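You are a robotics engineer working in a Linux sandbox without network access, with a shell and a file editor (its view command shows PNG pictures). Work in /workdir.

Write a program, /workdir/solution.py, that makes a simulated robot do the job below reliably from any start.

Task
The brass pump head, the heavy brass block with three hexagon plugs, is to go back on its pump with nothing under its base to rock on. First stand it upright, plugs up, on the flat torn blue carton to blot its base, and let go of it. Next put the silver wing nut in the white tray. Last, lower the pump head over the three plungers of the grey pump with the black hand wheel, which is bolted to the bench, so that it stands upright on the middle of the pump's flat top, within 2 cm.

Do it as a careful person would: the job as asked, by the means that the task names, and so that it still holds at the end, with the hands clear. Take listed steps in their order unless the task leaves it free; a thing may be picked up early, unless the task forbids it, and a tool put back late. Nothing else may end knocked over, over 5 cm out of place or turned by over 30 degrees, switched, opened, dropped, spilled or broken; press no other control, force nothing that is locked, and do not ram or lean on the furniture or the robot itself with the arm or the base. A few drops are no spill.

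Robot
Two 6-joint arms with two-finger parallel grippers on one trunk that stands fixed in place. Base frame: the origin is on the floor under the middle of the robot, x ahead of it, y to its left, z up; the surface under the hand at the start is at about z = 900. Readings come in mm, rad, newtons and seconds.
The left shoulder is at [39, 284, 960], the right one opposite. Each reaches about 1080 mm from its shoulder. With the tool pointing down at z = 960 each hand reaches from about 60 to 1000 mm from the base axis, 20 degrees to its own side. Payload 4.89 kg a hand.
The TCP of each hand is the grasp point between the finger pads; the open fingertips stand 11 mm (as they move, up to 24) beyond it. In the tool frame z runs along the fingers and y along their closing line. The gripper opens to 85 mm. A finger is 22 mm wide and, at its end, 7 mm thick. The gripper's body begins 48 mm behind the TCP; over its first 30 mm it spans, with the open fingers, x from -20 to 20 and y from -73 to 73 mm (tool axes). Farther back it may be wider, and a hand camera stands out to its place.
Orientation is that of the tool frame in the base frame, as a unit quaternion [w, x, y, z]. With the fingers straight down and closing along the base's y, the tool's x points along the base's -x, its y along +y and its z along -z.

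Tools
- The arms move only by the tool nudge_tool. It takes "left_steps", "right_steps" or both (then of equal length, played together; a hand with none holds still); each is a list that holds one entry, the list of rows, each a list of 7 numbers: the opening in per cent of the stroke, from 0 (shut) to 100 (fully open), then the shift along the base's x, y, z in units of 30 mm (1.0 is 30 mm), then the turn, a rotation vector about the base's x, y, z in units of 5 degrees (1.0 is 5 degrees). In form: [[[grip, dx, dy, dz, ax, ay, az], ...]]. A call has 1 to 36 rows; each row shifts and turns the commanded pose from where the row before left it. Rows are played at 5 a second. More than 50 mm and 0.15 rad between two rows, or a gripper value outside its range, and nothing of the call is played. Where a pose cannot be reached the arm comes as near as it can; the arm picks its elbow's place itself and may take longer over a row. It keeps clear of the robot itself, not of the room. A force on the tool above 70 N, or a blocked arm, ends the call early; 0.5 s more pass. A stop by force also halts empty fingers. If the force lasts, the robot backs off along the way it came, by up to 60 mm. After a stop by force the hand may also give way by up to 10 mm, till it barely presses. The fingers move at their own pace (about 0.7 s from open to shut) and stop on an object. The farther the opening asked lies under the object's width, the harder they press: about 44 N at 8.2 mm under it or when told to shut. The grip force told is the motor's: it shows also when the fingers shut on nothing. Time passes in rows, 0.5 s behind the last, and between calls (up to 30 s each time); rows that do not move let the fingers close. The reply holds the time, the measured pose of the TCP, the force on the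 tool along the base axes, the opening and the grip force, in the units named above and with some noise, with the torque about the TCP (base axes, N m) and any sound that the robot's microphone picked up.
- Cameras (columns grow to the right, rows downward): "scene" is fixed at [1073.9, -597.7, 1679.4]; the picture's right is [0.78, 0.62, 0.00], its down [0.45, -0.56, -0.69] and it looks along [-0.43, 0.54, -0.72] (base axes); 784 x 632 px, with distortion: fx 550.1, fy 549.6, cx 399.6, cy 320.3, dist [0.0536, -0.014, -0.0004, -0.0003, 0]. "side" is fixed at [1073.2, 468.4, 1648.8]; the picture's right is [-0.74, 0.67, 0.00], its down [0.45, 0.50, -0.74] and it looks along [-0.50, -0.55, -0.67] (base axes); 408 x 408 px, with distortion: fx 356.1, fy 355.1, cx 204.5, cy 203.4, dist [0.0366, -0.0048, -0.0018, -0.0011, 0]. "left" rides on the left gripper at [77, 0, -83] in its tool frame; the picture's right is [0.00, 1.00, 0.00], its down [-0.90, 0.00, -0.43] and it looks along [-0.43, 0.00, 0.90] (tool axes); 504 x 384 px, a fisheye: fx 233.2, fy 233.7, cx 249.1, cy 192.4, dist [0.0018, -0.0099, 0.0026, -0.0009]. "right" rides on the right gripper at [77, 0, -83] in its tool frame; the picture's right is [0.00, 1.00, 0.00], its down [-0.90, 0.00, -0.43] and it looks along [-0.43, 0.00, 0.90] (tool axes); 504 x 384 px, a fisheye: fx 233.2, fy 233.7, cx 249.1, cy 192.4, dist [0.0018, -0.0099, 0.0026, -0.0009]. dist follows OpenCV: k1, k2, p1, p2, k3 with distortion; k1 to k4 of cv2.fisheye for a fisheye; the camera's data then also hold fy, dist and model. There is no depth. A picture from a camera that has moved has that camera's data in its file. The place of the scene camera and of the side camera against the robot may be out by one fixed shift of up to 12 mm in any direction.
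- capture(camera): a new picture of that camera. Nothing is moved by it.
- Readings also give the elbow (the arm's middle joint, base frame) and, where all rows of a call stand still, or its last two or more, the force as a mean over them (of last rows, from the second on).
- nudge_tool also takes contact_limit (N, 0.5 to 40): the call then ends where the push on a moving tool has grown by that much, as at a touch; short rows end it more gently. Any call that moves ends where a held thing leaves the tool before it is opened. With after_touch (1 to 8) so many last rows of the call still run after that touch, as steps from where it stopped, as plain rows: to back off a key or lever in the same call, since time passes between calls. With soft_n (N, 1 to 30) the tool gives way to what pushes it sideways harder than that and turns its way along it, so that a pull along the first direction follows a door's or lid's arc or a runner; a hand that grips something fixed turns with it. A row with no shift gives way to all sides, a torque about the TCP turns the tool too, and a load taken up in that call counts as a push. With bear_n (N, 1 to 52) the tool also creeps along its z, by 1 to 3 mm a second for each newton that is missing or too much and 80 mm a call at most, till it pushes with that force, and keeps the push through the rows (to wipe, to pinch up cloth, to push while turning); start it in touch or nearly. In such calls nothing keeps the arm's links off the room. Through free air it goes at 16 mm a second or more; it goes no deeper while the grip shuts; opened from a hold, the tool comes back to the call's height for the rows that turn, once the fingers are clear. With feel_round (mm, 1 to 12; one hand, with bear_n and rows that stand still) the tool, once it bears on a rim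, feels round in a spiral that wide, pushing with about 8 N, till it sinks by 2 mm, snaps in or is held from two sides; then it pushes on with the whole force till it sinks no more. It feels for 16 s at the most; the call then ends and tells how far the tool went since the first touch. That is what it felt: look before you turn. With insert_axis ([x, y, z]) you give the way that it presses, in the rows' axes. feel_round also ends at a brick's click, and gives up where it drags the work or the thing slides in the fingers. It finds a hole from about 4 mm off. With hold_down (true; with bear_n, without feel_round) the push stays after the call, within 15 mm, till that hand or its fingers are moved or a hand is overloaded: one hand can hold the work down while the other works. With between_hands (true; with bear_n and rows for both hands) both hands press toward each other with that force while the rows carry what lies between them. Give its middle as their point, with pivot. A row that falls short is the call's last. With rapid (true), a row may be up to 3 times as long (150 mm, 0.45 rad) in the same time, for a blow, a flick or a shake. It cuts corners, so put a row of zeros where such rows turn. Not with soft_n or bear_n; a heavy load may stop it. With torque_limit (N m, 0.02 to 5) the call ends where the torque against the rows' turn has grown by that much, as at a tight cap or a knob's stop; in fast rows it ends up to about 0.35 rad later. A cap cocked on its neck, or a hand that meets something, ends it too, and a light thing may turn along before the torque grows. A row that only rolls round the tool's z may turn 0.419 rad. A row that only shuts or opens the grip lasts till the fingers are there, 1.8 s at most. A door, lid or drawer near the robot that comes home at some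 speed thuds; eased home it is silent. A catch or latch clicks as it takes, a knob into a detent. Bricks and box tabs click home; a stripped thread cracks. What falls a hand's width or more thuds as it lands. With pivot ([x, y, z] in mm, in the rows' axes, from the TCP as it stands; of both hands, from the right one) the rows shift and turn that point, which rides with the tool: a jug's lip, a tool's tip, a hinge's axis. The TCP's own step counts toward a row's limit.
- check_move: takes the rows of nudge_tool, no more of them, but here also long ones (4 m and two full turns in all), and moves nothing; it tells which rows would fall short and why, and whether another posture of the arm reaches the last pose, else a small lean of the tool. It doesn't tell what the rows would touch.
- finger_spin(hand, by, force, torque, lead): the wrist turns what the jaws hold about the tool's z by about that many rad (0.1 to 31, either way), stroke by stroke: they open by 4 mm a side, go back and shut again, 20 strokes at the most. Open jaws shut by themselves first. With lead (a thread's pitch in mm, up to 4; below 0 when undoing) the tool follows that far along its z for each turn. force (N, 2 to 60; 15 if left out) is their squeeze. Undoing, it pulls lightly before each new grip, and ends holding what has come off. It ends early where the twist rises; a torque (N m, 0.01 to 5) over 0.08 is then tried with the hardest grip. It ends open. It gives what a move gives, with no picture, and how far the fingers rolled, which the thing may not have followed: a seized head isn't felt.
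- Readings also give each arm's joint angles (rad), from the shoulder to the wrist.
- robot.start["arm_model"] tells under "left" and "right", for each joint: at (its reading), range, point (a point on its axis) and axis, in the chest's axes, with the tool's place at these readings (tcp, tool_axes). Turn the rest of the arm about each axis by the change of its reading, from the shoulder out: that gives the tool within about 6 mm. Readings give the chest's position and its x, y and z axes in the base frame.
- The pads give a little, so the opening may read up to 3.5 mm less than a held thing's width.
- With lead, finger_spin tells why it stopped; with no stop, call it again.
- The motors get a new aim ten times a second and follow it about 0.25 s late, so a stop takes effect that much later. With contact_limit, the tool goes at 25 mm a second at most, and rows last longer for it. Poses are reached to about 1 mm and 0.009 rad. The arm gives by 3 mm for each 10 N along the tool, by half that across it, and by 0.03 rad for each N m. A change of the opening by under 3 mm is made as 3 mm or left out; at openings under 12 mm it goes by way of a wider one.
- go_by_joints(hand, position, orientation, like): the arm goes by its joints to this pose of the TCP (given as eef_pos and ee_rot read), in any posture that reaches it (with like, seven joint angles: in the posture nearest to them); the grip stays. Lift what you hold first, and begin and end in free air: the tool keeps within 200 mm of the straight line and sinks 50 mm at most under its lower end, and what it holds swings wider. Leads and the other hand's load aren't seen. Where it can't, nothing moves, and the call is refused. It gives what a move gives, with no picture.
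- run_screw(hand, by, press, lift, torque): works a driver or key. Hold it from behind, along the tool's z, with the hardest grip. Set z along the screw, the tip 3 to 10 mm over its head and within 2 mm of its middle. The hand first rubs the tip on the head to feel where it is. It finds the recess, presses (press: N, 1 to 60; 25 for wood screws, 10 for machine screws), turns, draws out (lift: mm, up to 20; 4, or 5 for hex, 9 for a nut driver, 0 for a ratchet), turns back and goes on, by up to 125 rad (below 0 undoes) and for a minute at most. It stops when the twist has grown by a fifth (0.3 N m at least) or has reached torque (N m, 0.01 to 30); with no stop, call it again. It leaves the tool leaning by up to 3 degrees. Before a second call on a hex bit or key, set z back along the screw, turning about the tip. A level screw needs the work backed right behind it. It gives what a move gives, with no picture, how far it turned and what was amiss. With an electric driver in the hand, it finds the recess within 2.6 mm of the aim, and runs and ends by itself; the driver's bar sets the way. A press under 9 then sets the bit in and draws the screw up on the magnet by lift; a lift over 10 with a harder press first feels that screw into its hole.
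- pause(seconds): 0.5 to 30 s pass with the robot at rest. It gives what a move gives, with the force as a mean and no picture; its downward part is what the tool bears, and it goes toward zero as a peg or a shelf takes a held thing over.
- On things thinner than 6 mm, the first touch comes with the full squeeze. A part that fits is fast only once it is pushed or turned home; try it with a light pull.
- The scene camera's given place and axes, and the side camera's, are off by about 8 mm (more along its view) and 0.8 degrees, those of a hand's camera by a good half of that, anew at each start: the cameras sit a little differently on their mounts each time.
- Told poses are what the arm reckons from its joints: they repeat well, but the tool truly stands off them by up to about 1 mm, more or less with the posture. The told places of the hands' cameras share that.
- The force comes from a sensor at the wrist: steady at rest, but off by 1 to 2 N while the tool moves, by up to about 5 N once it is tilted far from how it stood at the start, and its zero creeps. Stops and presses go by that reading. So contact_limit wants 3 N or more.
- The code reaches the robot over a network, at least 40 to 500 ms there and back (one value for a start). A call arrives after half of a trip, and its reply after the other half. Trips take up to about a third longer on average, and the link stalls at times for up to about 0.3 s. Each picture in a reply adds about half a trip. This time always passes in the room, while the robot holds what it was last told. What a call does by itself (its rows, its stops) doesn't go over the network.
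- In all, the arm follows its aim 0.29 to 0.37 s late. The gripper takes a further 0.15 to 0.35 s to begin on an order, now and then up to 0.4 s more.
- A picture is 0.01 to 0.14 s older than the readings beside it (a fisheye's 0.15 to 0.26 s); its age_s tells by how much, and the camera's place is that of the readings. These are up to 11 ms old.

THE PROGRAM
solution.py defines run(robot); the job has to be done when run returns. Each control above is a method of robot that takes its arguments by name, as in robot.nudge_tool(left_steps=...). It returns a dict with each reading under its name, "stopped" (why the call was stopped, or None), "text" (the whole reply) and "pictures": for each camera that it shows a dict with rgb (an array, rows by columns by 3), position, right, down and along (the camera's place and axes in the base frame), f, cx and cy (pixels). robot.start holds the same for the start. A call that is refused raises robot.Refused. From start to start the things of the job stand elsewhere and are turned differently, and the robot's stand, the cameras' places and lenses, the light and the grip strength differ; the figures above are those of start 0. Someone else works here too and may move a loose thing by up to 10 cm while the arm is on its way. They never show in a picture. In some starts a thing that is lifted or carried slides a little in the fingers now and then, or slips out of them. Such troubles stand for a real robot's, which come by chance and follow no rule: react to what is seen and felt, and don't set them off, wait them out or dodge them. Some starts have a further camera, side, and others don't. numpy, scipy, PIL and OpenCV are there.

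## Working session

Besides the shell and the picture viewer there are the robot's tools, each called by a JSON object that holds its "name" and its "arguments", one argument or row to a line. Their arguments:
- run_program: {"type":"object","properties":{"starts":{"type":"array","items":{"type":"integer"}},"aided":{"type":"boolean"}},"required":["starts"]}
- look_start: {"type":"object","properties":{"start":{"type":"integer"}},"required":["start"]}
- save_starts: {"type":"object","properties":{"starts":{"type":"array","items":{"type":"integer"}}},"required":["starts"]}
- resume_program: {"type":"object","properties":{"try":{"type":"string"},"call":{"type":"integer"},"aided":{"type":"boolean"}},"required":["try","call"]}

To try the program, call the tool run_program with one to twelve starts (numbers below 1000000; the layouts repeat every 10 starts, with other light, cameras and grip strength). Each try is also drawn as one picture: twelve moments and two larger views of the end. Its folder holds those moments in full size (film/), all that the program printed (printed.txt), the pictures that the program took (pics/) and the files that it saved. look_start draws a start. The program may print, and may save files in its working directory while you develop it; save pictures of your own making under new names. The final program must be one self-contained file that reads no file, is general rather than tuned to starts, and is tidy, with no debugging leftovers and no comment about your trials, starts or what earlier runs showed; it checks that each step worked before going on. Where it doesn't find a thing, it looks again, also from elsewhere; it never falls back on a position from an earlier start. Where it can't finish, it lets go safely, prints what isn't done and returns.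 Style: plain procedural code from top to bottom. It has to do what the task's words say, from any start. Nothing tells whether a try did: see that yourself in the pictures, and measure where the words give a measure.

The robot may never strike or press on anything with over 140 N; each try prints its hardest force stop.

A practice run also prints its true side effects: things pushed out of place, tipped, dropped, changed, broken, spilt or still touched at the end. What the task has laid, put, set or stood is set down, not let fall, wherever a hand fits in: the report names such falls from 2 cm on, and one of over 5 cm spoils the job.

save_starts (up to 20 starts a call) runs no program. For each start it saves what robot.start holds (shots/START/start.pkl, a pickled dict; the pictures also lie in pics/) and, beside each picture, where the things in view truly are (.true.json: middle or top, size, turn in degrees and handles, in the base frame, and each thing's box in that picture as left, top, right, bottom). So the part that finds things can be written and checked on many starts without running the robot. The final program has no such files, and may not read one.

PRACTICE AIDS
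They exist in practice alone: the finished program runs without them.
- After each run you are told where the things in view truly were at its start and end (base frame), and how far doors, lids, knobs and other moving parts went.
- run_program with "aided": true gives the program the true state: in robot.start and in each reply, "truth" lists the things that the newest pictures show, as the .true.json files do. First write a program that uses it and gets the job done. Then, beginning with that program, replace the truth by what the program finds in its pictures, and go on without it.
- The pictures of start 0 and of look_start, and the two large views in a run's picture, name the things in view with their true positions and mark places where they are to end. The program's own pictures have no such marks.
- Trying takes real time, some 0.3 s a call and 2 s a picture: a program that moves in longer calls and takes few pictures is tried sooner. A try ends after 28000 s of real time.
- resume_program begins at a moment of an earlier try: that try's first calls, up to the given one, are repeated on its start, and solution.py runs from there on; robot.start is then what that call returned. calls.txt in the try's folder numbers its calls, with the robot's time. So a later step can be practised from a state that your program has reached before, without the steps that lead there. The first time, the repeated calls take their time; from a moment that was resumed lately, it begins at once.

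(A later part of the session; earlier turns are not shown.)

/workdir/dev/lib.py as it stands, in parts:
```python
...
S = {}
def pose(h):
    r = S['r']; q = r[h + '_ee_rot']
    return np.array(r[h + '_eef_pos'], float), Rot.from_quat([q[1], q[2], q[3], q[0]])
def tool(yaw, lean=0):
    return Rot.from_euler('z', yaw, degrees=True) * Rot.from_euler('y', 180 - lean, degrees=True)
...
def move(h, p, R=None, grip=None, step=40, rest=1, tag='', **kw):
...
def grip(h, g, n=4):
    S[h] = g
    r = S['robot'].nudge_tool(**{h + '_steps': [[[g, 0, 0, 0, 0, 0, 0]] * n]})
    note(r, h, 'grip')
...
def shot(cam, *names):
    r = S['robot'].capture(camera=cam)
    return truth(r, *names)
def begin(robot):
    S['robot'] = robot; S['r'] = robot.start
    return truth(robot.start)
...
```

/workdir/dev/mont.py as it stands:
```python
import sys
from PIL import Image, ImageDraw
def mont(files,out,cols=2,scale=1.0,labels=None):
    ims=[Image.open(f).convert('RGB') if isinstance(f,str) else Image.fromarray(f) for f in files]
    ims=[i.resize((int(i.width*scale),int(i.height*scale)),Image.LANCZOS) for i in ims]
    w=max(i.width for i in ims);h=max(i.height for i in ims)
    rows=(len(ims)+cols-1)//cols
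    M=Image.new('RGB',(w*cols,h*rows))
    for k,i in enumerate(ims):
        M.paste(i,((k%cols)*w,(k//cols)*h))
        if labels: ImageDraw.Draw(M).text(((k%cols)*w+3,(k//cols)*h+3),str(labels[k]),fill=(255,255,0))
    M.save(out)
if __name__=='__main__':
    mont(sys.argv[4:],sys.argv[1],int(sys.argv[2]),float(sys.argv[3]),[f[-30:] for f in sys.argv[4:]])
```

{"name": "run_program", "arguments": {
  "starts": [0],
  "aided": true
}}

```text
start 0: the program ran to its end; ended at 65 s after 42 calls; force stops 0; side effects: none; picture: runs/004_start0/film.png
truly, at the start (base frame, mm): brass pump head middle [550.0, 150.0, 924.0], turned -90.0 degrees; torn carton middle [860.0, -331.0, 908.0], turned -4.0 degrees; wing nut middle [799.0, 107.0, 992.0], turned -90.0 degrees; white sorting tray middle [425.0, -48.0, 909.0], turned -169.0 degrees; pump deck top [790.0, 160.0, 982.0], turned -90.0 degrees; valve plug middle [550.0, 180.0, 951.0], turned -90.0 degrees; valve plug middle [550.0, 150.0, 951.0], turned -90.0 degrees; water seal middle [680.0, -281.0, 902.0], turned 10.0 degrees; valve plug middle [550.0, 120.0, 951.0], turned -90.0 degrees; scuffed brass spacer middle [701.0, -250.0, 904.0], turned -70.0 degrees; water seal middle [699.0, -292.0, 902.0], turned -50.0 degrees; large o-ring middle [669.0, -136.0, 901.0], turned 20.0 degrees; oil seal middle [720.0, -223.0, 902.0], turned -90.0 degrees; clean brass spacer middle [728.0, -277.0, 904.0], turned -12.0 degrees; water seal middle [725.0, -303.0, 902.0], turned -90.0 degrees; large o-ring middle [677.0, -113.0, 902.0], turned -70.0 degrees
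truly, at the end (base frame, mm): brass pump head middle [798.0, 159.0, 1009.0], turned -91.0 degrees; torn carton middle [860.0, -331.0, 908.0], turned -4.0 degrees; wing nut middle [425.0, -48.0, 914.0], turned -91.0 degrees; white sorting tray middle [425.0, -48.0, 909.0], turned -169.0 degrees; pump deck top [790.0, 160.0, 982.0], turned -90.0 degrees; valve plug middle [801.0, 129.0, 1035.0], turned -91.0 degrees; valve plug middle [801.0, 159.0, 1035.0], turned -91.0 degrees; valve plug middle [801.0, 189.0, 1035.0], turned -91.0 degrees; worn oil seal middle [790.0, 130.0, 984.0], turned 11.0 degrees; right pump plunger middle [790.0, 130.0, 984.0], slid to -3.5 (shut -4.0, open 4.0); middle pump plunger middle [790.0, 160.0, 991.0], slid to 3.4 (shut -4.0, open 4.0); worn oil seal middle [790.0, 160.0, 984.0], turned -39.0 degrees; left pump plunger middle [790.0, 190.0, 987.0], slid to -0.0 (shut -4.0, open 4.0); worn oil seal middle [790.0, 190.0, 984.0], turned -89.0 degrees; pump hand wheel middle [790.0, 246.0, 948.0], turned to 0.0 degrees (shut 0.0, open 360.0); hex key middle [680.0, 35.0, 902.0], turned -10.0 degrees
truly, parts that move: right pump plunger slides from -4 (shut) to 4 (open) mm: -3.5 at the start, -3.5 to -3.5 on the way, -3.5 at the end; middle pump plunger slides from -4 (shut) to 4 (open) mm: 3.5 at the start, 3.4 to 3.5 on the way, 3.4 at the end; left pump plunger slides from -4 (shut) to 4 (open) mm: -0 at the start, -0 to -0 on the way, -0 at the end; pump hand wheel turns from 0 (shut) to 360 (open) degrees: 0 at the start, 0 to 0 on the way, 0 at the end
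1.0 1 [904.0, 923.0]
grip left t 23.2 [424.8 -47.5 929.3] z [ 0. -0. -1.] F [-0.1, 0.2, 0.3] M [-0.04, -0.02, 0.0] w 29.5 0.0 None
 left t 25.3 [424.5 -48.  999.5] z [ 0. -0. -1.] F [0.2, 0.2, -0.2] M [-0.04, 0.02, -0.01] w 29.5 0.1 None
   TRUE wing nut [425.0, -48.0, 914.0] -91.0 0 [904.0, 923.0]
 left t 29.6 [ 400.8  499.  1200.6] z [ 0. -0. -1.] F [-0.2, 0.0, 0.2] M [0.0, -0.03, 0.01] w 29.5 0.1 None
 right t 33.4 [ 550.2  150.  1062.9] z [ 0.    0.57 -0.82] F [-1.5, -2.5, 1.0] M [0.17, -0.17, -0.17] w 85.3 0.0 None
 right t 34.8 [550.2 150.3 993. ] z [-0.    0.58 -0.82] F [-1.5, -2.2, 0.8] M [0.15, -0.15, -0.14] w 85.3 0.0 None
   TRUE brass pump head [550.0, 150.0, 924.0] -90.0 0 [900.0, 948.0]
 right t 37.3 [550.3 150.2 943.7] z [-0.    0.58 -0.82] F [-1.4, -2.4, 0.8] M [0.2, -0.15, -0.14] w 59.2 0.1 None
   TRUE brass pump head [550.0, 150.0, 924.0] -90.0 0 [900.0, 948.0]
grip right t 39.8 [549.4 150.3 944.4] z [-0.01  0.57 -0.82] F [-3.3, -1.2, 2.1] M [0.14, 0.25, -0.09] w 44.0 43.5 None
   TRUE brass pump head [556.0, 149.0, 924.0] -90.0 0 [900.0, 948.0]
 right t 42.7 [550.7 149.5 971.2] z [ 0.    0.58 -0.82] F [-1.3, -2.2, -11.2] M [0.23, -0.06, -0.16] w 44.0 43.2 None
   TRUE brass pump head [557.0, 148.0, 951.0] -91.0 1 [926.0, 976.0]
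 right t 46.5 [550.7 149.5 971.2] z [ 0.    0.58 -0.82] F [-1.3, -2.1, -11.1] M [0.21, -0.07, -0.17] w 44.0 43.7 None
   TRUE brass pump head [557.0, 148.0, 951.0] -91.0 1 [926.0, 976.0]
 right t 49.6 [ 550.3  149.8 1068.3] z [-0.    0.57 -0.82] F [-1.4, -2.5, -11.1] M [0.25, -0.08, -0.17] w 44.0 43.2 None
 right t 53.6 [ 789.6  160.3 1060.1] z [ 0.01  0.57 -0.82] F [-1.8, -2.2, -10.4] M [0.17, -0.13, -0.19] w 44.0 43.4 None
   TRUE brass pump head [796.0, 159.0, 1040.0] -91.0 1 [1015.0, 1065.0]
 right t 58.8 [ 789.6  160.1 1030.9] z [ 0.    0.57 -0.82] F [-0.8, -0.3, -7.3] M [0.21, -0.09, -0.14] w 44.0 43.7 stopped in row 19 (right hand): the force on the tool changed by as much as was asked; the commanded pose now lies on the row's line, as far along as the tool got
   TRUE brass pump head [795.0, 159.0, 1011.0] -91.0 1 [986.0, 1035.0]
grip right t 61.5 [ 789.6  159.9 1030.9] z [ 0.    0.57 -0.82] F [-1.2, -2.4, 0.7] M [0.19, -0.12, -0.13] w 59.2 0.0 None
   TRUE brass pump head [798.0, 159.0, 1009.0] -91.0 7 [981.0, 1036.0]
 right t 64.2 [ 788.9  120.6 1087.7] z [ 0.    0.57 -0.82] F [-1.0, -2.1, -0.2] M [0.2, -0.08, -0.13] w 59.2 0.1 None
   TRUE brass pump head [798.0, 159.0, 1009.0] -91.0 7 [981.0, 1036.0]
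```

```bash
cd /workdir; head -14 runs/004_start0/printed.txt | cut -c1-170; P=runs/004_start0/pics; ls $P/*.png | xargs -n1 basename | tr '\n' ' '; L=($(ls $P/*_left.png)); R=($(ls $P/*_right.png)); python3 dev/mont.py view/a.png 3 1 ${L[1]} ${L[2]} ${L[4]} ${R[1]} ${R[2]} ${R[3]} ${R[6]} ${R[7]} ${R[9]}
```

```text
 left t 3.8 [ 798.   107.5 1058.7] z [ 0.  0. -1.] F [0.0, 0.2, 0.1] M [-0.04, 0.0, 0.0] w 33.6 0.1 None
 left t 5.7 [ 799.4  107.3 1010.9] z [ 0.01  0.   -1.  ] F [-0.2, 0.0, 0.4] M [0.0, -0.02, 0.01] w 33.6 0.0 None
touch left t 7.9 [ 799.3  107.3 1005.2] z [ 0.  0. -1.] F [0.1, 0.2, 1.0] M [-0.03, 0.03, 0.01] w 33.6 0.3 stopped in row 7 (left hand): the force on the tool changed by 
 left t 9.1 [ 799.4  107.4 1007.2] z [ 0.01  0.   -1.  ] F [0.3, 0.0, 0.1] M [0.0, 0.04, 0.0] w 33.6 0.1 None
grip left t 11.4 [ 799.4  107.4 1007.2] z [-0. -0. -1.] F [0.3, -0.1, 0.1] M [0.01, 0.03, 0.0] w 12.5 43.4 None
   TRUE wing nut [800.0, 107.0, 992.0] -91.0 1 [982.0, 1001.0]
 left t 13.5 [ 799.3  107.  1059.9] z [-0. -0. -1.] F [0.3, 0.3, -0.3] M [-0.04, 0.04, -0.01] w 12.5 43.5 None
   TRUE wing nut [799.0, 106.0, 1044.0] -91.0 1 [1035.0, 1054.0]
 left t 17.0 [ 425.6  -48.4 1000.3] z [ 0.  0. -1.] F [0.3, 0.5, -0.1] M [-0.07, 0.06, 0.01] w 12.5 43.5 None
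 left t 19.0 [424.9 -47.4 934.8] z [ 0.  0. -1.] F [0.3, 0.0, 0.0] M [0.0, 0.04, 0.0] w 12.5 43.4 None
touch left t 21.0 [424.9 -47.5 929.3] z [ 0. -0. -1.] F [0.3, -0.1, 0.8] M [-0.02, 0.01, 0.0] w 12.5 43.4 stopped in row 7 (left hand): the force on the tool changed by a
   TRUE wing nut [425.0, -48.0, 914.0] -91.0 1 [904.0, 923.0]
grip left t 23.2 [424.8 -47.5 929.3] z [ 0. -0. -1.] F [-0.1, 0.2, 0.3] M [-0.04, -0.02, 0.0] w 29.5 0.0 None
 left t 25.3 [424.5 -48.  999.5] z [ 0. -0. -1.] F [0.2, 0.2, -0.2] M [-0.04, 0.02, -0.01] w 29.5 0.1 None
000_left.png 000_right.png 000_scene.png 000_side.png 004_left.png 009_left.png 011_left.png 016_left.png 020_left.png 026_right.png 028_right.png 030_right.png 032_side.png 034_right.png 037_right.png 041_right.png 042_side.png 043_scene.png 045_right.png 046_side.png 047_scene.png 049_right.png 051_right.png 
```

View /workdir/view/a.png

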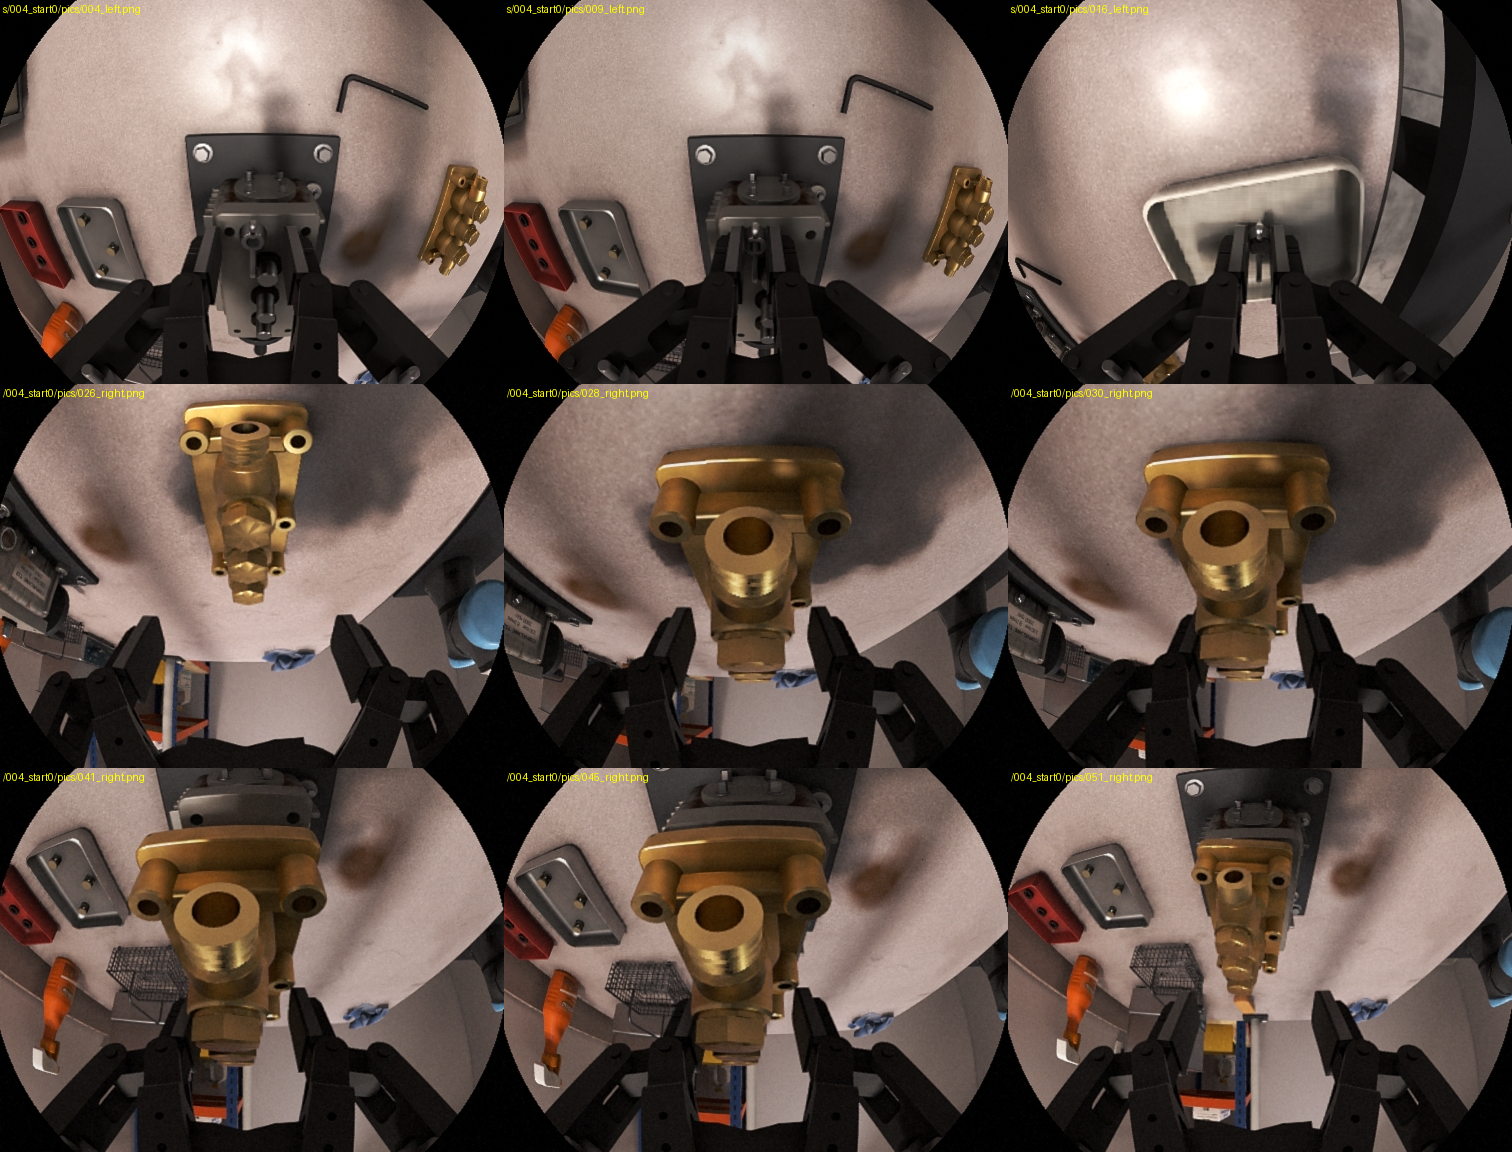

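```bash
cd /workdir; cat > dev/cam.py <<'E'
import numpy as np, json, cv2
from PIL import Image
from scipy.spatial.transform import Rotation as Rot
np.set_printoptions(precision=2, suppress=True, linewidth=200)
def load(f):
    f=f.replace('.png','')
    c=json.load(open(f+'.json'))
    for k in ['position','right','down','along','dist']: c[k]=np.array(c[k],float)
    c['rgb']=np.array(Image.open(f+'.png').convert('RGB'))
    return c
def axes(c): return np.array([c['right'],c['down'],c['along']]).T
def fix(c,x):
    c=dict(c);A=axes(c)
    c['position']=c['position']+A@x[:3]
    A=A@Rot.from_rotvec(x[3:6]).as_matrix()
    c['right'],c['down'],c['along']=A.T
    return c
def project(c,P):
    q=(np.asarray(P,float)-c['position'])@axes(c)
    k=c['dist']
    if c['model']=='fisheye':
        r=np.hypot(q[...,0],q[...,1])+1e-9
        t=np.arctan2(r,q[...,2]);t2=t*t
        s=t*(1+t2*(k[0]+t2*(k[1]+t2*(k[2]+t2*k[3]))))/r
        x,y=q[...,0]*s,q[...,1]*s
    else:
        x,y=q[...,0]/q[...,2],q[...,1]/q[...,2]
        r2=x*x+y*y;g=1+r2*(k[0]+r2*(k[1]+r2*k[4]))
        x,y=x*g+2*k[2]*x*y+k[3]*(r2+2*x*x),y*g+k[2]*(r2+2*y*y)+2*k[3]*x*y
    return np.stack([c['f']*x+c['cx'],c['fy']*y+c['cy']],-1)
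def ray(c,uv):
    uv=np.asarray(uv,float).reshape(-1,1,2)
    K=np.array([[c['f'],0,c['cx']],[0,c['fy'],c['cy']],[0,0,1]])
    n=(cv2.fisheye.undistortPoints(uv,K,c['dist']) if c['model']=='fisheye' else cv2.undistortPoints(uv,K,c['dist'])).reshape(-1,2)
    d=np.c_[n,np.ones(len(n))]@axes(c).T
    return d/np.linalg.norm(d,axis=1,keepdims=True)
def ortho(c,ctr,half,res):
    xs=np.arange(-half[0],half[0]+1e-6,res);ys=np.arange(-half[1],half[1]+1e-6,res)
    X,Y=np.meshgrid(xs,ys,indexing='ij')
    P=np.stack([X+ctr[0],Y+ctr[1],np.full_like(X,ctr[2])],-1)
    uv=project(c,P).astype(np.float32)
    return cv2.remap(c['rgb'],uv[...,0],uv[...,1],cv2.INTER_CUBIC)
E
cat > dev/m1.py <<'E'
from cam import *
from scipy.optimize import least_squares
P='runs/003_start0/pics/'
# hand picked in the 1.5x montages (offset per tile)
def t(x,y,ox,oy): return [(x-ox)/1.5-0.17,(y-oy)/1.5-0.17]
obs=[]
def add(f,ox,oy,d):
    for k,v in d.items(): obs.append((f,k,t(*v,ox,oy)))
add('002_left',0,0,dict(hA=(255,166),hM=(376,161),hB=(499,166),hC=(263,259),hD=(490,258)))
add('004_left',756,0,dict(hA=(1019,258),hM=(1132,257),hB=(1246,258)))
add('007_left',0,576,dict(hA=(264,937),hM=(376,940),hB=(487,938)))
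add('009_left',756,576,dict(hA=(1185,768),hM=(1179,878),hB=(1173,962),hC=(1085,768),hD=(1096,962)))
add('012_left',0,1152,dict(hA=(425,1487),hM=(417,1572),hB=(410,1627),hC=(327,1487),hD=(342,1627)))
add('014_left',756,1152,dict(hC=(1229,1462),hD=(1024,1523)))
add('019_left',0,0,dict(dA=(427,190),dM=(421,301),dB=(415,385),dC=(325,190),dD=(338,385)))
add('022_left',756,0,dict(dA=(1007,276),dM=(1132,275),dB=(1258,276),dD=(1244,360)))
add('024_left',0,576,dict(dA=(367,853),dM=(495,853),dB=(598,854),dD=(576,932)))
add('027_left',756,576,dict(dA=(1084,906),dM=(1076,785),dB=(1073,644),dC=(1183,906),dD=(1195,644)))
C={f:load(P+f) for f,_,_ in obs}
def refine(c,uv):
    g=c['rgb'].astype(float).sum(2)
    for _ in range(3):
        x,y=np.meshgrid(np.arange(504),np.arange(384))
        m=np.hypot(x-uv[0],y-uv[1])<6.5
        lo,hi=np.percentile(g[m],5),np.percentile(g[m],80)
        w=np.clip((lo+hi)/2-g,0,(hi-lo)/4)*m
        uv=[(w*x).sum()/w.sum(),(w*y).sum()/w.sum()]
    return uv
obs=[(f,k,refine(C[f],uv)) for f,k,uv in obs]
def pts(v):
    a,b,z,a2,b2,m1,m2=v
    d={}
    for n,(sx,sy) in dict(A=(-1,-1),M=(-1,0),B=(-1,1),C=(1,-1),D=(1,1)).items():
        d['h'+n]=np.array([550+sx*(a if sy else m1),150+sy*b,900+z]);d['d'+n]=np.array([790+sx*(a2 if sy else m2),160+sy*b2,982])
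    return d
def res(x):
    d=pts(x[6:])
    return np.concatenate([project(fix(C[f],x[:6]),d[k])-uv for f,k,uv in obs])
r=least_squares(res,[0,0,0,0,0,0,21,55,25,21,55,21,21],loss='soft_l1',f_scale=.5)
print(r.x[:3],np.degrees(r.x[3:6]),r.x[6:]);print(np.abs(r.fun).mean(),np.abs(r.fun).max())
np.save('dev/cal0_left.npy',r.x[:6])
from mont import mont
ims=[]
for f,ctr in [('002_left',(550,150,908)),('002_left',(550,150,957)),('019_left',(790,160,982)),('027_left',(790,160,982))]:
    im=ortho(fix(C[f],r.x[:6]),ctr,(40,80),0.2)
    for k in range(0,17):
        im[::6,k*50]=(0,255,0)
    for k in range(0,9): im[k*50,::6]=(0,255,0)
    ims.append(im)
mont(ims,'view/a.png',2)
E
python3 dev/m1.py
```

```text
[-0.4  -5.1   2.21] [-0.56 -0.34  0.1 ] [21.94 54.18 23.49 22.29 54.06 21.83 22.02]
0.4484499455138985 3.4271473901177956
```

View /workdir/view/a.png

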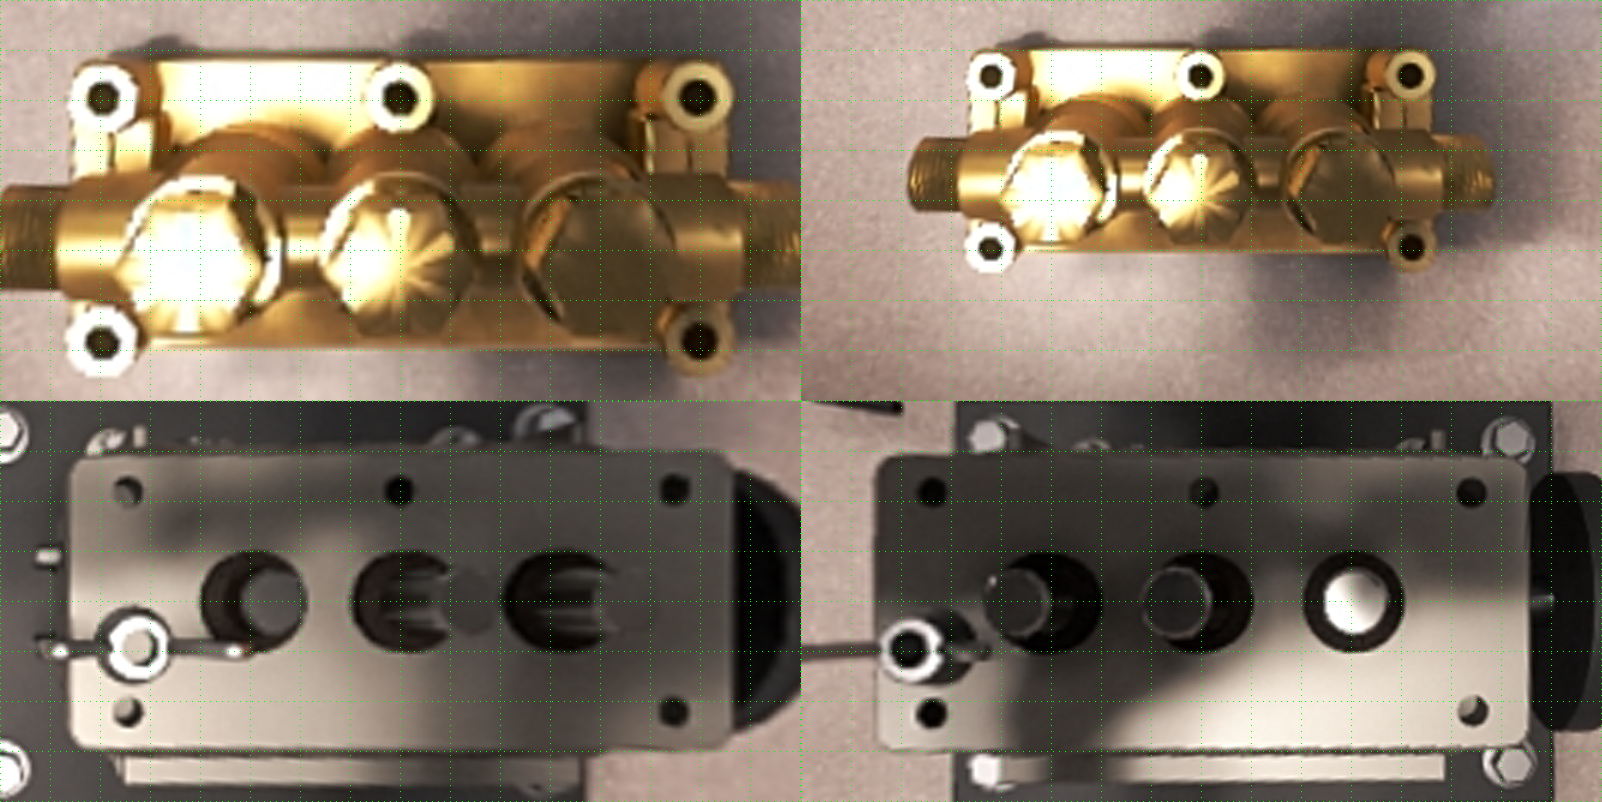

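```bash
cd /workdir; cat > dev/e1.py <<'E'
def run(robot):
    T = begin(robot)
    hd = np.array(T[H]['centre']); pu = np.array(T['pump deck']['top']); ca = np.array(T[C]['centre']); tr = np.array(T[TR]['centre']); nu = np.array(T[N]['centre'])
    move('left', hd + [-40, 0, 150], tool(0, 45))
    move('left', hd + [-10, 0, 75], tool(0, 45))
    shot('left')
    move('left', hd + [0, -20, 150], tool(-90, 0))
    move('left', hd + [0, 30, 70], tool(-90, 45))
    shot('left')
    move('left', hd + [0, 0, 200], tool(0, 0))
    move('left', nu + [-20, 0, 70], tool(0, 45))
    move('left', nu + [0, 0, 50], tool(0, 45))
    shot('left')
    move('left', [nu[0], nu[1], 1060], tool(90), grip=40)
    move('left', [nu[0], nu[1], 1008], step=15)
    grip('left', 0)
    move('left', [nu[0], nu[1], 1060], step=15)
    move('left', [tr[0], tr[1], 1000])
    move('left', [tr[0], tr[1], 931], step=15)
    grip('left', 35)
    move('left', [tr[0], tr[1], 1000], step=15)
    move('left', [400, 500, 1200], tool(0))
    for lean, dy, dz in [(35, 0, 0), (0, 0, -2), (35, 6, 0), (35, -6, 0), (20, 0, 5)]:
        print('-----', lean, dy, dz)
        R = tool(90, lean)
        g = np.array([hd[0], hd[1] + dy, 951 + dz])
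        move('right', g + [0, 0, 60], R)
        move('right', g, R, step=15, grip=70)
        grip('right', 0)
        shot('right', H)
        move('right', g + [0, 0, 40], R, step=10, rest=3)
        shot('right', H)
        move('right', g + [0, -100, 40], tool(0, lean), step=40, rest=3)
        move('right', g + [0, 0, 40], R, step=40, rest=3)
        shot('right', H)
        move('right', g + [0, 0, 8], R, step=10)
        move('right', g + [0, 0, -8], R, step=2, contact_limit=10)
        grip('right', 70)
        hd = np.array(shot('right', H)[H]['centre'])
        move('right', g + [0, 0, 60], R)
E
cat dev/lib.py dev/e1.py > solution.py
```

```text
(no output)
```

{"name": "run_program", "arguments": {
  "starts": [0],
  "aided": true
}}

```text
start 0: the program ran to its end; ended at 173 s after 89 calls; force stops 0; side effects: none; picture: runs/005_start0/film.png
truly, at the start (base frame, mm): brass pump head middle [550.0, 150.0, 924.0], turned -90.0 degrees; torn carton middle [860.0, -331.0, 908.0], turned -4.0 degrees; wing nut middle [799.0, 107.0, 992.0], turned -90.0 degrees; white sorting tray middle [425.0, -48.0, 909.0], turned -169.0 degrees; pump deck top [790.0, 160.0, 982.0], turned -90.0 degrees; valve plug middle [550.0, 180.0, 951.0], turned -90.0 degrees; valve plug middle [550.0, 150.0, 951.0], turned -90.0 degrees; water seal middle [680.0, -281.0, 902.0], turned 10.0 degrees; valve plug middle [550.0, 120.0, 951.0], turned -90.0 degrees; scuffed brass spacer middle [701.0, -250.0, 904.0], turned -70.0 degrees; water seal middle [699.0, -292.0, 902.0], turned -50.0 degrees; large o-ring middle [669.0, -136.0, 901.0], turned 20.0 degrees; oil seal middle [720.0, -223.0, 902.0], turned -90.0 degrees; clean brass spacer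 middle [728.0, -277.0, 904.0], turned -12.0 degrees; water seal middle [725.0, -303.0, 902.0], turned -90.0 degrees; large o-ring middle [677.0, -113.0, 902.0], turned -70.0 degrees
truly, at the end (base frame, mm): brass pump head middle [549.0, 150.0, 924.0], turned -90.0 degrees; torn carton middle [860.0, -331.0, 908.0], turned -4.0 degrees; wing nut middle [426.0, -48.0, 914.0], turned -90.0 degrees; white sorting tray middle [425.0, -48.0, 909.0], turned -169.0 degrees; pump deck top [790.0, 160.0, 982.0], turned -90.0 degrees; valve plug middle [549.0, 150.0, 951.0], turned -90.0 degrees; valve plug middle [549.0, 120.0, 951.0], turned -90.0 degrees; valve plug middle [549.0, 180.0, 951.0], turned -90.0 degrees; hex key middle [680.0, 35.0, 902.0], turned -10.0 degrees; middle pump plunger middle [790.0, 160.0, 991.0], slid to 3.5 (shut -4.0, open 4.0); worn oil seal middle [790.0, 160.0, 984.0], turned -40.0 degrees; worn oil seal middle [790.0, 130.0, 984.0], turned 10.0 degrees; right pump plunger middle [790.0, 130.0, 984.0], slid to -3.5 (shut -4.0, open 4.0); left pump plunger middle [790.0, 190.0, 987.0], slid to -0.0 (shut -4.0, open 4.0); worn oil seal middle [790.0, 190.0, 984.0], turned -90.0 degrees; pump hand wheel middle [790.0, 246.0, 948.0], turned to 0.0 degrees (shut 0.0, open 360.0)
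truly, parts that move: middle pump plunger slides from -4 (shut) to 4 (open) mm: 3.5 at the start, 3.5 to 3.5 on the way, 3.5 at the end; right pump plunger slides from -4 (shut) to 4 (open) mm: -3.5 at the start, -3.5 to -3.5 on the way, -3.5 at the end; left pump plunger slides from -4 (shut) to 4 (open) mm: -0 at the start, -0 to -0 on the way, -0 at the end; pump hand wheel turns from 0 (shut) to 360 (open) degrees: 0 at the start, 0 to 0 on the way, 0 at the end
9.2 143.  991.6] z [ 0.01  0.57 -0.82] F [-0.9, -2.9, -10.8] M [0.23, -0.11, -0.11] w 25.6 43.4 None
   TRUE brass pump head [550.0, 150.0, 961.0] -90.0 1 [937.0, 986.0]
 right t 141.2 [548.7 142.9 958.3] z [-0.    0.57 -0.82] F [-1.2, -2.4, -9.8] M [0.06, -0.1, -0.13] w 25.6 44.1 None
 right t 143.2 [548.7 142.1 954.4] z [ 0.    0.58 -0.82] F [-1.1, -1.6, -6.9] M [0.15, -0.12, -0.17] w 25.6 44.0 stopped in row 7 (right hand): the force on the tool changed by as much as was asked; the commanded pose now lies on the row's line, as far along as the tool got
grip right t 145.4 [548.2 143.  954.4] z [ 0.    0.58 -0.82] F [-1.1, -2.4, 0.9] M [0.16, -0.12, -0.14] w 59.2 0.1 None
   TRUE brass pump head [549.0, 149.0, 924.0] -90.0 0 [900.0, 948.0]
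 right t 147.1 [ 549.4  142.8 1010.7] z [ 0.    0.58 -0.82] F [-1.2, -2.3, 0.0] M [0.24, -0.11, -0.15] w 59.2 0.1 None
----- 20 0 5
 right t 148.8 [ 548.9  149.2 1016.6] z [-0.    0.34 -0.94] F [-0.9, -1.3, 0.1] M [0.14, -0.1, -0.09] w 59.2 0.1 None
 right t 150.8 [548.7 149.1 956. ] z [-0.    0.34 -0.94] F [-0.1, -1.2, 0.6] M [0.08, -0.02, -0.02] w 59.2 0.1 None
grip right t 153.1 [548.6 149.  955.8] z [-0.    0.34 -0.94] F [1.1, -0.5, 0.7] M [0.16, -0.04, -0.12] w 25.6 43.1 None
   TRUE brass pump head [549.0, 149.0, 924.0] -90.0 0 [900.0, 948.0]
 right t 155.7 [549.6 149.6 995.5] z [-0.    0.34 -0.94] F [-0.1, -1.1, -11.1] M [0.12, -0.02, -0.03] w 25.6 43.2 None
   TRUE brass pump head [549.0, 150.0, 964.0] -90.0 0 [940.0, 988.0]
 right t 160.3 [549.3  48.7 995.9] z [ 0.34 -0.   -0.94] F [0.0, 1.2, -11.6] M [-0.15, 0.01, -0.05] w 25.6 43.6 None
 right t 164.5 [549.7 149.4 995.7] z [ 0.    0.34 -0.94] F [-0.4, -1.4, -10.8] M [0.14, -0.05, -0.08] w 25.6 43.5 None
   TRUE brass pump head [550.0, 150.0, 964.0] -90.0 0 [939.0, 988.0]
 right t 166.6 [548.7 148.4 964.4] z [-0.    0.34 -0.94] F [-0.6, -0.9, -10.2] M [0.02, -0.08, -0.05] w 25.6 44.4 None
 right t 169.1 [548.7 149.7 956. ] z [ 0.    0.34 -0.94] F [-0.7, -2.4, -7.0] M [0.2, -0.15, -0.03] w 25.6 43.7 stopped in row 9 (right hand): the force on the tool changed by as much as was asked; the commanded pose now lies on the row's line, as far along as the tool got
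grip right t 171.3 [548.7 149.8 956. ] z [-0.    0.34 -0.94] F [-0.2, -1.4, 0.7] M [0.14, -0.01, -0.02] w 59.2 0.0 None
   TRUE brass pump head [549.0, 150.0, 924.0] -90.0 0 [900.0, 948.0]
 right t 173.0 [ 548.7  148.3 1015.7] z [ 0.    0.34 -0.94] F [-0.5, -1.7, 0.0] M [0.18, -0.06, -0.05] w 59.2 0.1 None
```

```bash
cd /workdir; D=$(ls -d runs/* | tail -1); grep -E "TRUE|----|grip|stopped" $D/printed.txt | cut -c1-150; P=$D/pics; L=($(ls $P/*_left.png)); R=($(ls $P/*_right.png)); python3 dev/mont.py view/a.png 2 1.5 ${L[1]} ${L[2]} ${L[3]} ${R[6]}; echo ${L[@]}
```

```text
grip left t 27.1 [ 799.1  107.4 1008.9] z [ 0.  0. -1.] F [0.2, 0.1, 0.2] M [-0.02, 0.03, 0.01] w 12.5 43.9 None
grip left t 36.3 [425.5 -47.6 930.9] z [ 0.  0. -1.] F [0.1, 0.3, 0.2] M [-0.04, 0.02, 0.01] w 29.5 0.2 None
----- 35 0 0
grip right t 50.5 [549.7 150.1 952.7] z [ 0.    0.58 -0.81] F [-1.5, -1.1, 3.3] M [0.35, -0.22, -0.39] w 25.2 43.7 None
   TRUE brass pump head [550.0, 150.0, 924.0] -90.0 0 [900.0, 948.0]
   TRUE brass pump head [550.0, 149.0, 961.0] -90.0 1 [936.0, 986.0]
   TRUE brass pump head [550.0, 149.0, 962.0] -90.0 1 [937.0, 987.0]
 right t 66.0 [550.1 149.4 953. ] z [ 0.    0.58 -0.82] F [-1.1, -2.6, -8.3] M [0.21, -0.21, -0.16] w 25.2 43.5 stopped in row 8 (right hand): the for
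grip right t 68.5 [550.3 149.6 953. ] z [-0.    0.58 -0.82] F [-1.1, -2.4, 0.5] M [0.19, -0.11, -0.13] w 60.1 0.0 None
   TRUE brass pump head [550.0, 149.0, 924.0] -90.0 0 [900.0, 948.0]
----- 0 0 -2
grip right t 76.4 [550.2 148.7 948.8] z [-0.  0. -1.] F [1.3, -0.2, 0.4] M [0.06, 0.04, -0.02] w 28.4 43.3 None
   TRUE brass pump head [550.0, 149.0, 924.0] -90.0 0 [900.0, 948.0]
   TRUE brass pump head [550.0, 149.0, 961.0] -90.0 0 [936.0, 985.0]
   TRUE brass pump head [551.0, 149.0, 960.0] -90.0 1 [936.0, 985.0]
 right t 92.3 [549.2 149.3 952.3] z [ 0.01  0.   -1.  ] F [0.2, 0.1, -7.1] M [0.08, -0.12, 0.03] w 25.6 43.7 stopped in row 8 (right hand): the force 
grip right t 94.6 [549.2 149.3 952.3] z [ 0.01  0.   -1.  ] F [-0.1, -0.2, 0.1] M [0.04, -0.02, 0.0] w 59.2 0.1 None
   TRUE brass pump head [549.0, 149.0, 924.0] -90.0 0 [900.0, 948.0]
----- 35 6 0
grip right t 103.0 [548.5 155.1 951.5] z [ 0.    0.57 -0.82] F [-1.7, -3.8, 2.2] M [0.06, 0.09, 0.05] w 25.2 43.5 None
   TRUE brass pump head [549.0, 149.0, 924.0] -90.0 0 [900.0, 948.0]
   TRUE brass pump head [550.0, 149.0, 963.0] -90.0 0 [939.0, 987.0]
   TRUE brass pump head [550.0, 149.0, 963.0] -90.0 0 [939.0, 987.0]
 right t 118.7 [549.  154.8 951.5] z [-0.    0.57 -0.82] F [-2.0, -2.6, -6.8] M [0.12, -0.18, -0.14] w 25.2 43.7 stopped in row 9 (right hand): the fo
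grip right t 121.0 [548.9 155.1 951.2] z [ 0.    0.57 -0.82] F [-1.3, -2.2, 0.9] M [0.16, -0.1, -0.15] w 59.6 0.0 None
   TRUE brass pump head [549.0, 149.0, 924.0] -90.0 0 [900.0, 948.0]
----- 35 -6 0
grip right t 128.0 [549.4 143.  951.7] z [ 0.    0.57 -0.82] F [-2.1, -2.0, 3.2] M [0.22, -0.09, -0.16] w 28.0 43.6 None
   TRUE brass pump head [550.0, 149.0, 924.0] -90.0 0 [900.0, 948.0]
   TRUE brass pump head [549.0, 149.0, 960.0] -90.0 0 [935.0, 984.0]
   TRUE brass pump head [550.0, 150.0, 961.0] -90.0 1 [937.0, 986.0]
 right t 143.2 [548.7 142.1 954.4] z [ 0.    0.58 -0.82] F [-1.1, -1.6, -6.9] M [0.15, -0.12, -0.17] w 25.6 44.0 stopped in row 7 (right hand): the fo
grip right t 145.4 [548.2 143.  954.4] z [ 0.    0.58 -0.82] F [-1.1, -2.4, 0.9] M [0.16, -0.12, -0.14] w 59.2 0.1 None
   TRUE brass pump head [549.0, 149.0, 924.0] -90.0 0 [900.0, 948.0]
----- 20 0 5
grip right t 153.1 [548.6 149.  955.8] z [-0.    0.34 -0.94] F [1.1, -0.5, 0.7] M [0.16, -0.04, -0.12] w 25.6 43.1 None
   TRUE brass pump head [549.0, 149.0, 924.0] -90.0 0 [900.0, 948.0]
   TRUE brass pump head [549.0, 150.0, 964.0] -90.0 0 [940.0, 988.0]
   TRUE brass pump head [550.0, 150.0, 964.0] -90.0 0 [939.0, 988.0]
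 right t 169.1 [548.7 149.7 956. ] z [ 0.    0.34 -0.94] F [-0.7, -2.4, -7.0] M [0.2, -0.15, -0.03] w 25.6 43.7 stopped in row 9 (right hand): the for
grip right t 171.3 [548.7 149.8 956. ] z [-0.    0.34 -0.94] F [-0.2, -1.4, 0.7] M [0.14, -0.01, -0.02] w 59.2 0.0 None
   TRUE brass pump head [549.0, 150.0, 924.0] -90.0 0 [900.0, 948.0]
runs/005_start0/pics/000_left.png runs/005_start0/pics/003_left.png runs/005_start0/pics/007_left.png runs/005_start0/pics/012_left.png
```

View /workdir/view/a.png

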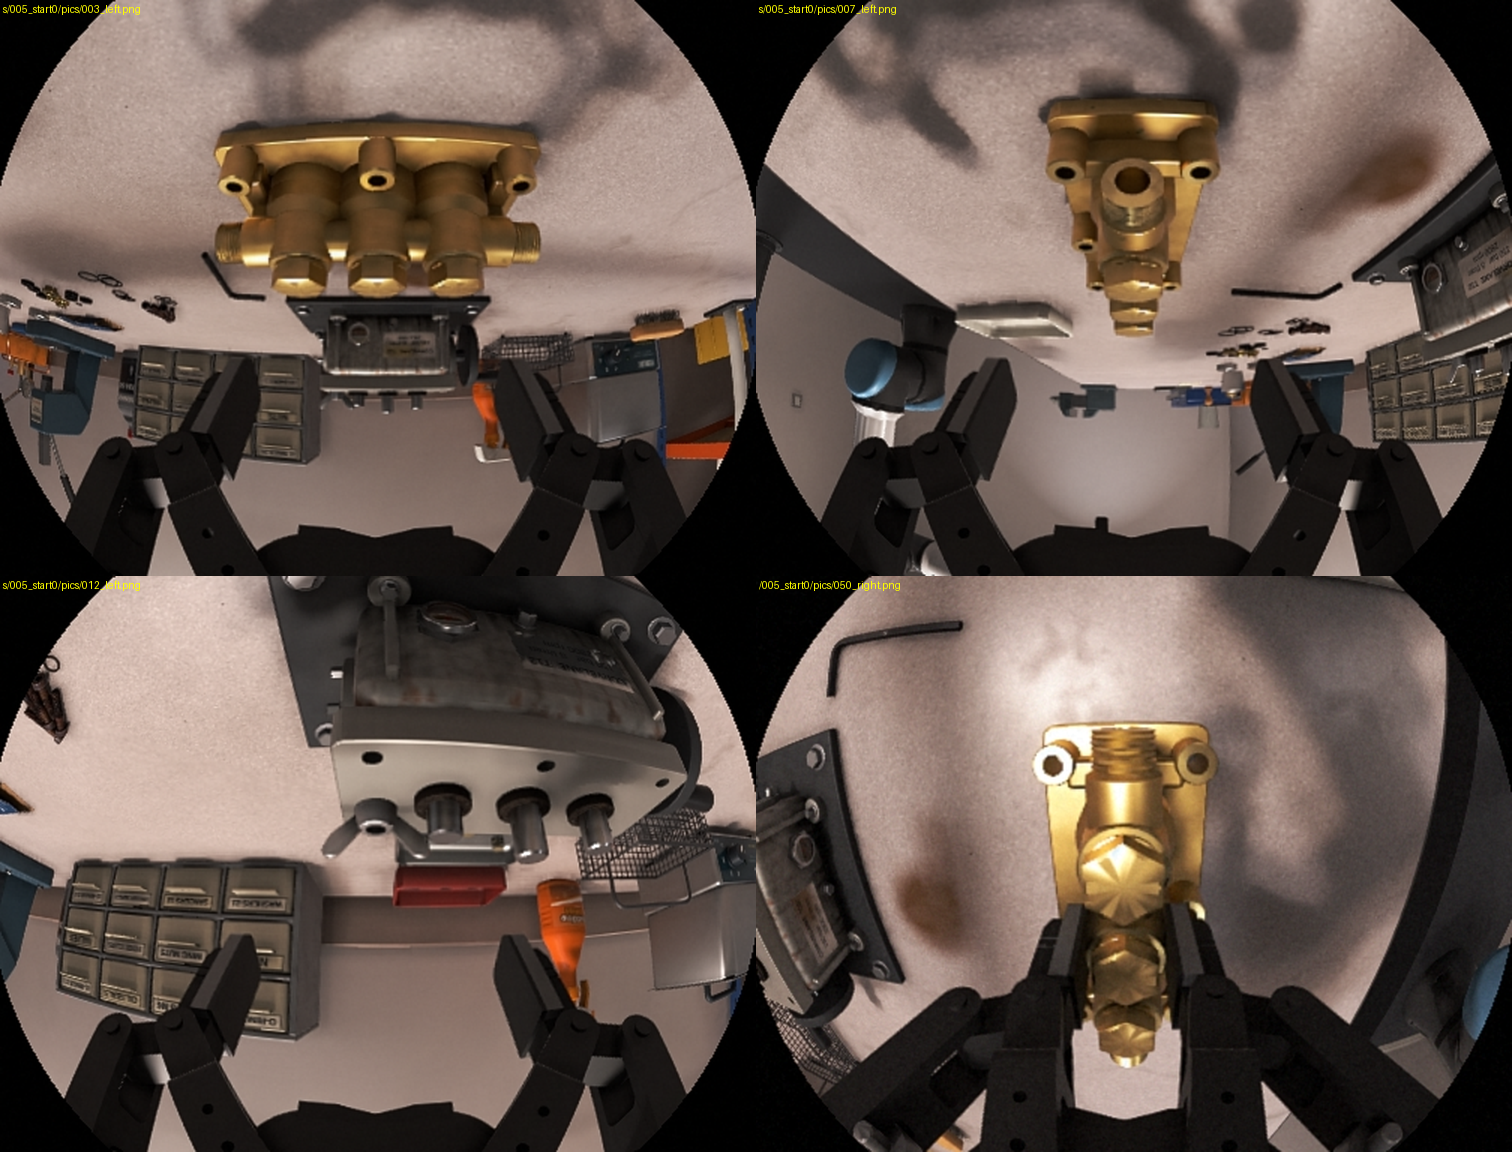

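```bash
cd /workdir; cat > dev/e1.py <<'E'
def run(robot):
    import sys, io, contextlib
    T = begin(robot)
    hd = np.array(T[H]['centre']); pu = np.array(T['pump deck']['top']); ca = np.array(T[C]['centre']); tr = np.array(T[TR]['centre']); nu = np.array(T[N]['centre'])
    out = []
    with contextlib.redirect_stdout(io.StringIO()):
        move('left', [nu[0], nu[1], 1060], tool(90), grip=40)
        move('left', [nu[0], nu[1], 1008], step=15)
        grip('left', 0)
        move('left', [nu[0], nu[1], 1060], step=15)
        move('left', [tr[0], tr[1], 1000])
        move('left', [tr[0], tr[1], 931], step=15)
        grip('left', 35)
        move('left', [tr[0], tr[1], 1000], step=15)
        move('left', [400, 500, 1200], tool(0))
        R = tool(90, 35)
        g = np.array([hd[0], hd[1], 954])
        move('right', g + [0, 0, 60], R)
        move('right', g, R, step=15, grip=70)
        grip('right', 0)
        move('right', g + [0, 0, 125], R, step=15)
        top = np.array([pu[0], pu[1], 954 + 82 + 32])
        move('right', top, R, step=20)
        for dx, dy, yaw in [(0,0,0),(2,0,0),(3,0,0),(4,0,0),(-3,0,0),(0,2,0),(0,3,0),(0,-3,0),(0,5,0),(0,0,3),(0,0,6),(8,0,0),(0,9,0),(0,0,0)]:
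            Rr = tool(90 + yaw, 35)
            move('right', top + [dx, dy, 0], Rr, step=15, rest=2)
            a = shot('right', H)[H]; p0 = pose('right')[0]; M0 = np.array(S['r']['right_moment']); F0 = np.array(S['r']['right_contact_force'])
            r = move('right', top + [dx, dy, -40], Rr, step=2, contact_limit=10, rest=0)
            b = shot('right', H)[H]
            out.append(f"{dx,dy,yaw} tcp {p0} head {a['centre']} {a['yaw']} {a['tilt']} -> tcp {pose('right')[0]} head {b['centre']} {b['yaw']} {b['tilt']} dF {np.array(r['right_contact_force'])-F0} dM {np.array(r['right_moment'])-M0}")
            move('right', pose('right')[0] * [1, 1, 0] + [0, 0, top[2]], step=15)
        move('right', top + [0, 0, -40], R, step=2, contact_limit=10, rest=0)
        grip('right', 70)
        move('right', pose('right')[0] + [0, -30, 60], step=15)
        shot('right', H)
    print('\n'.join(out))
E
cat dev/lib.py dev/e1.py > solution.py
```

```text
(no output)
```

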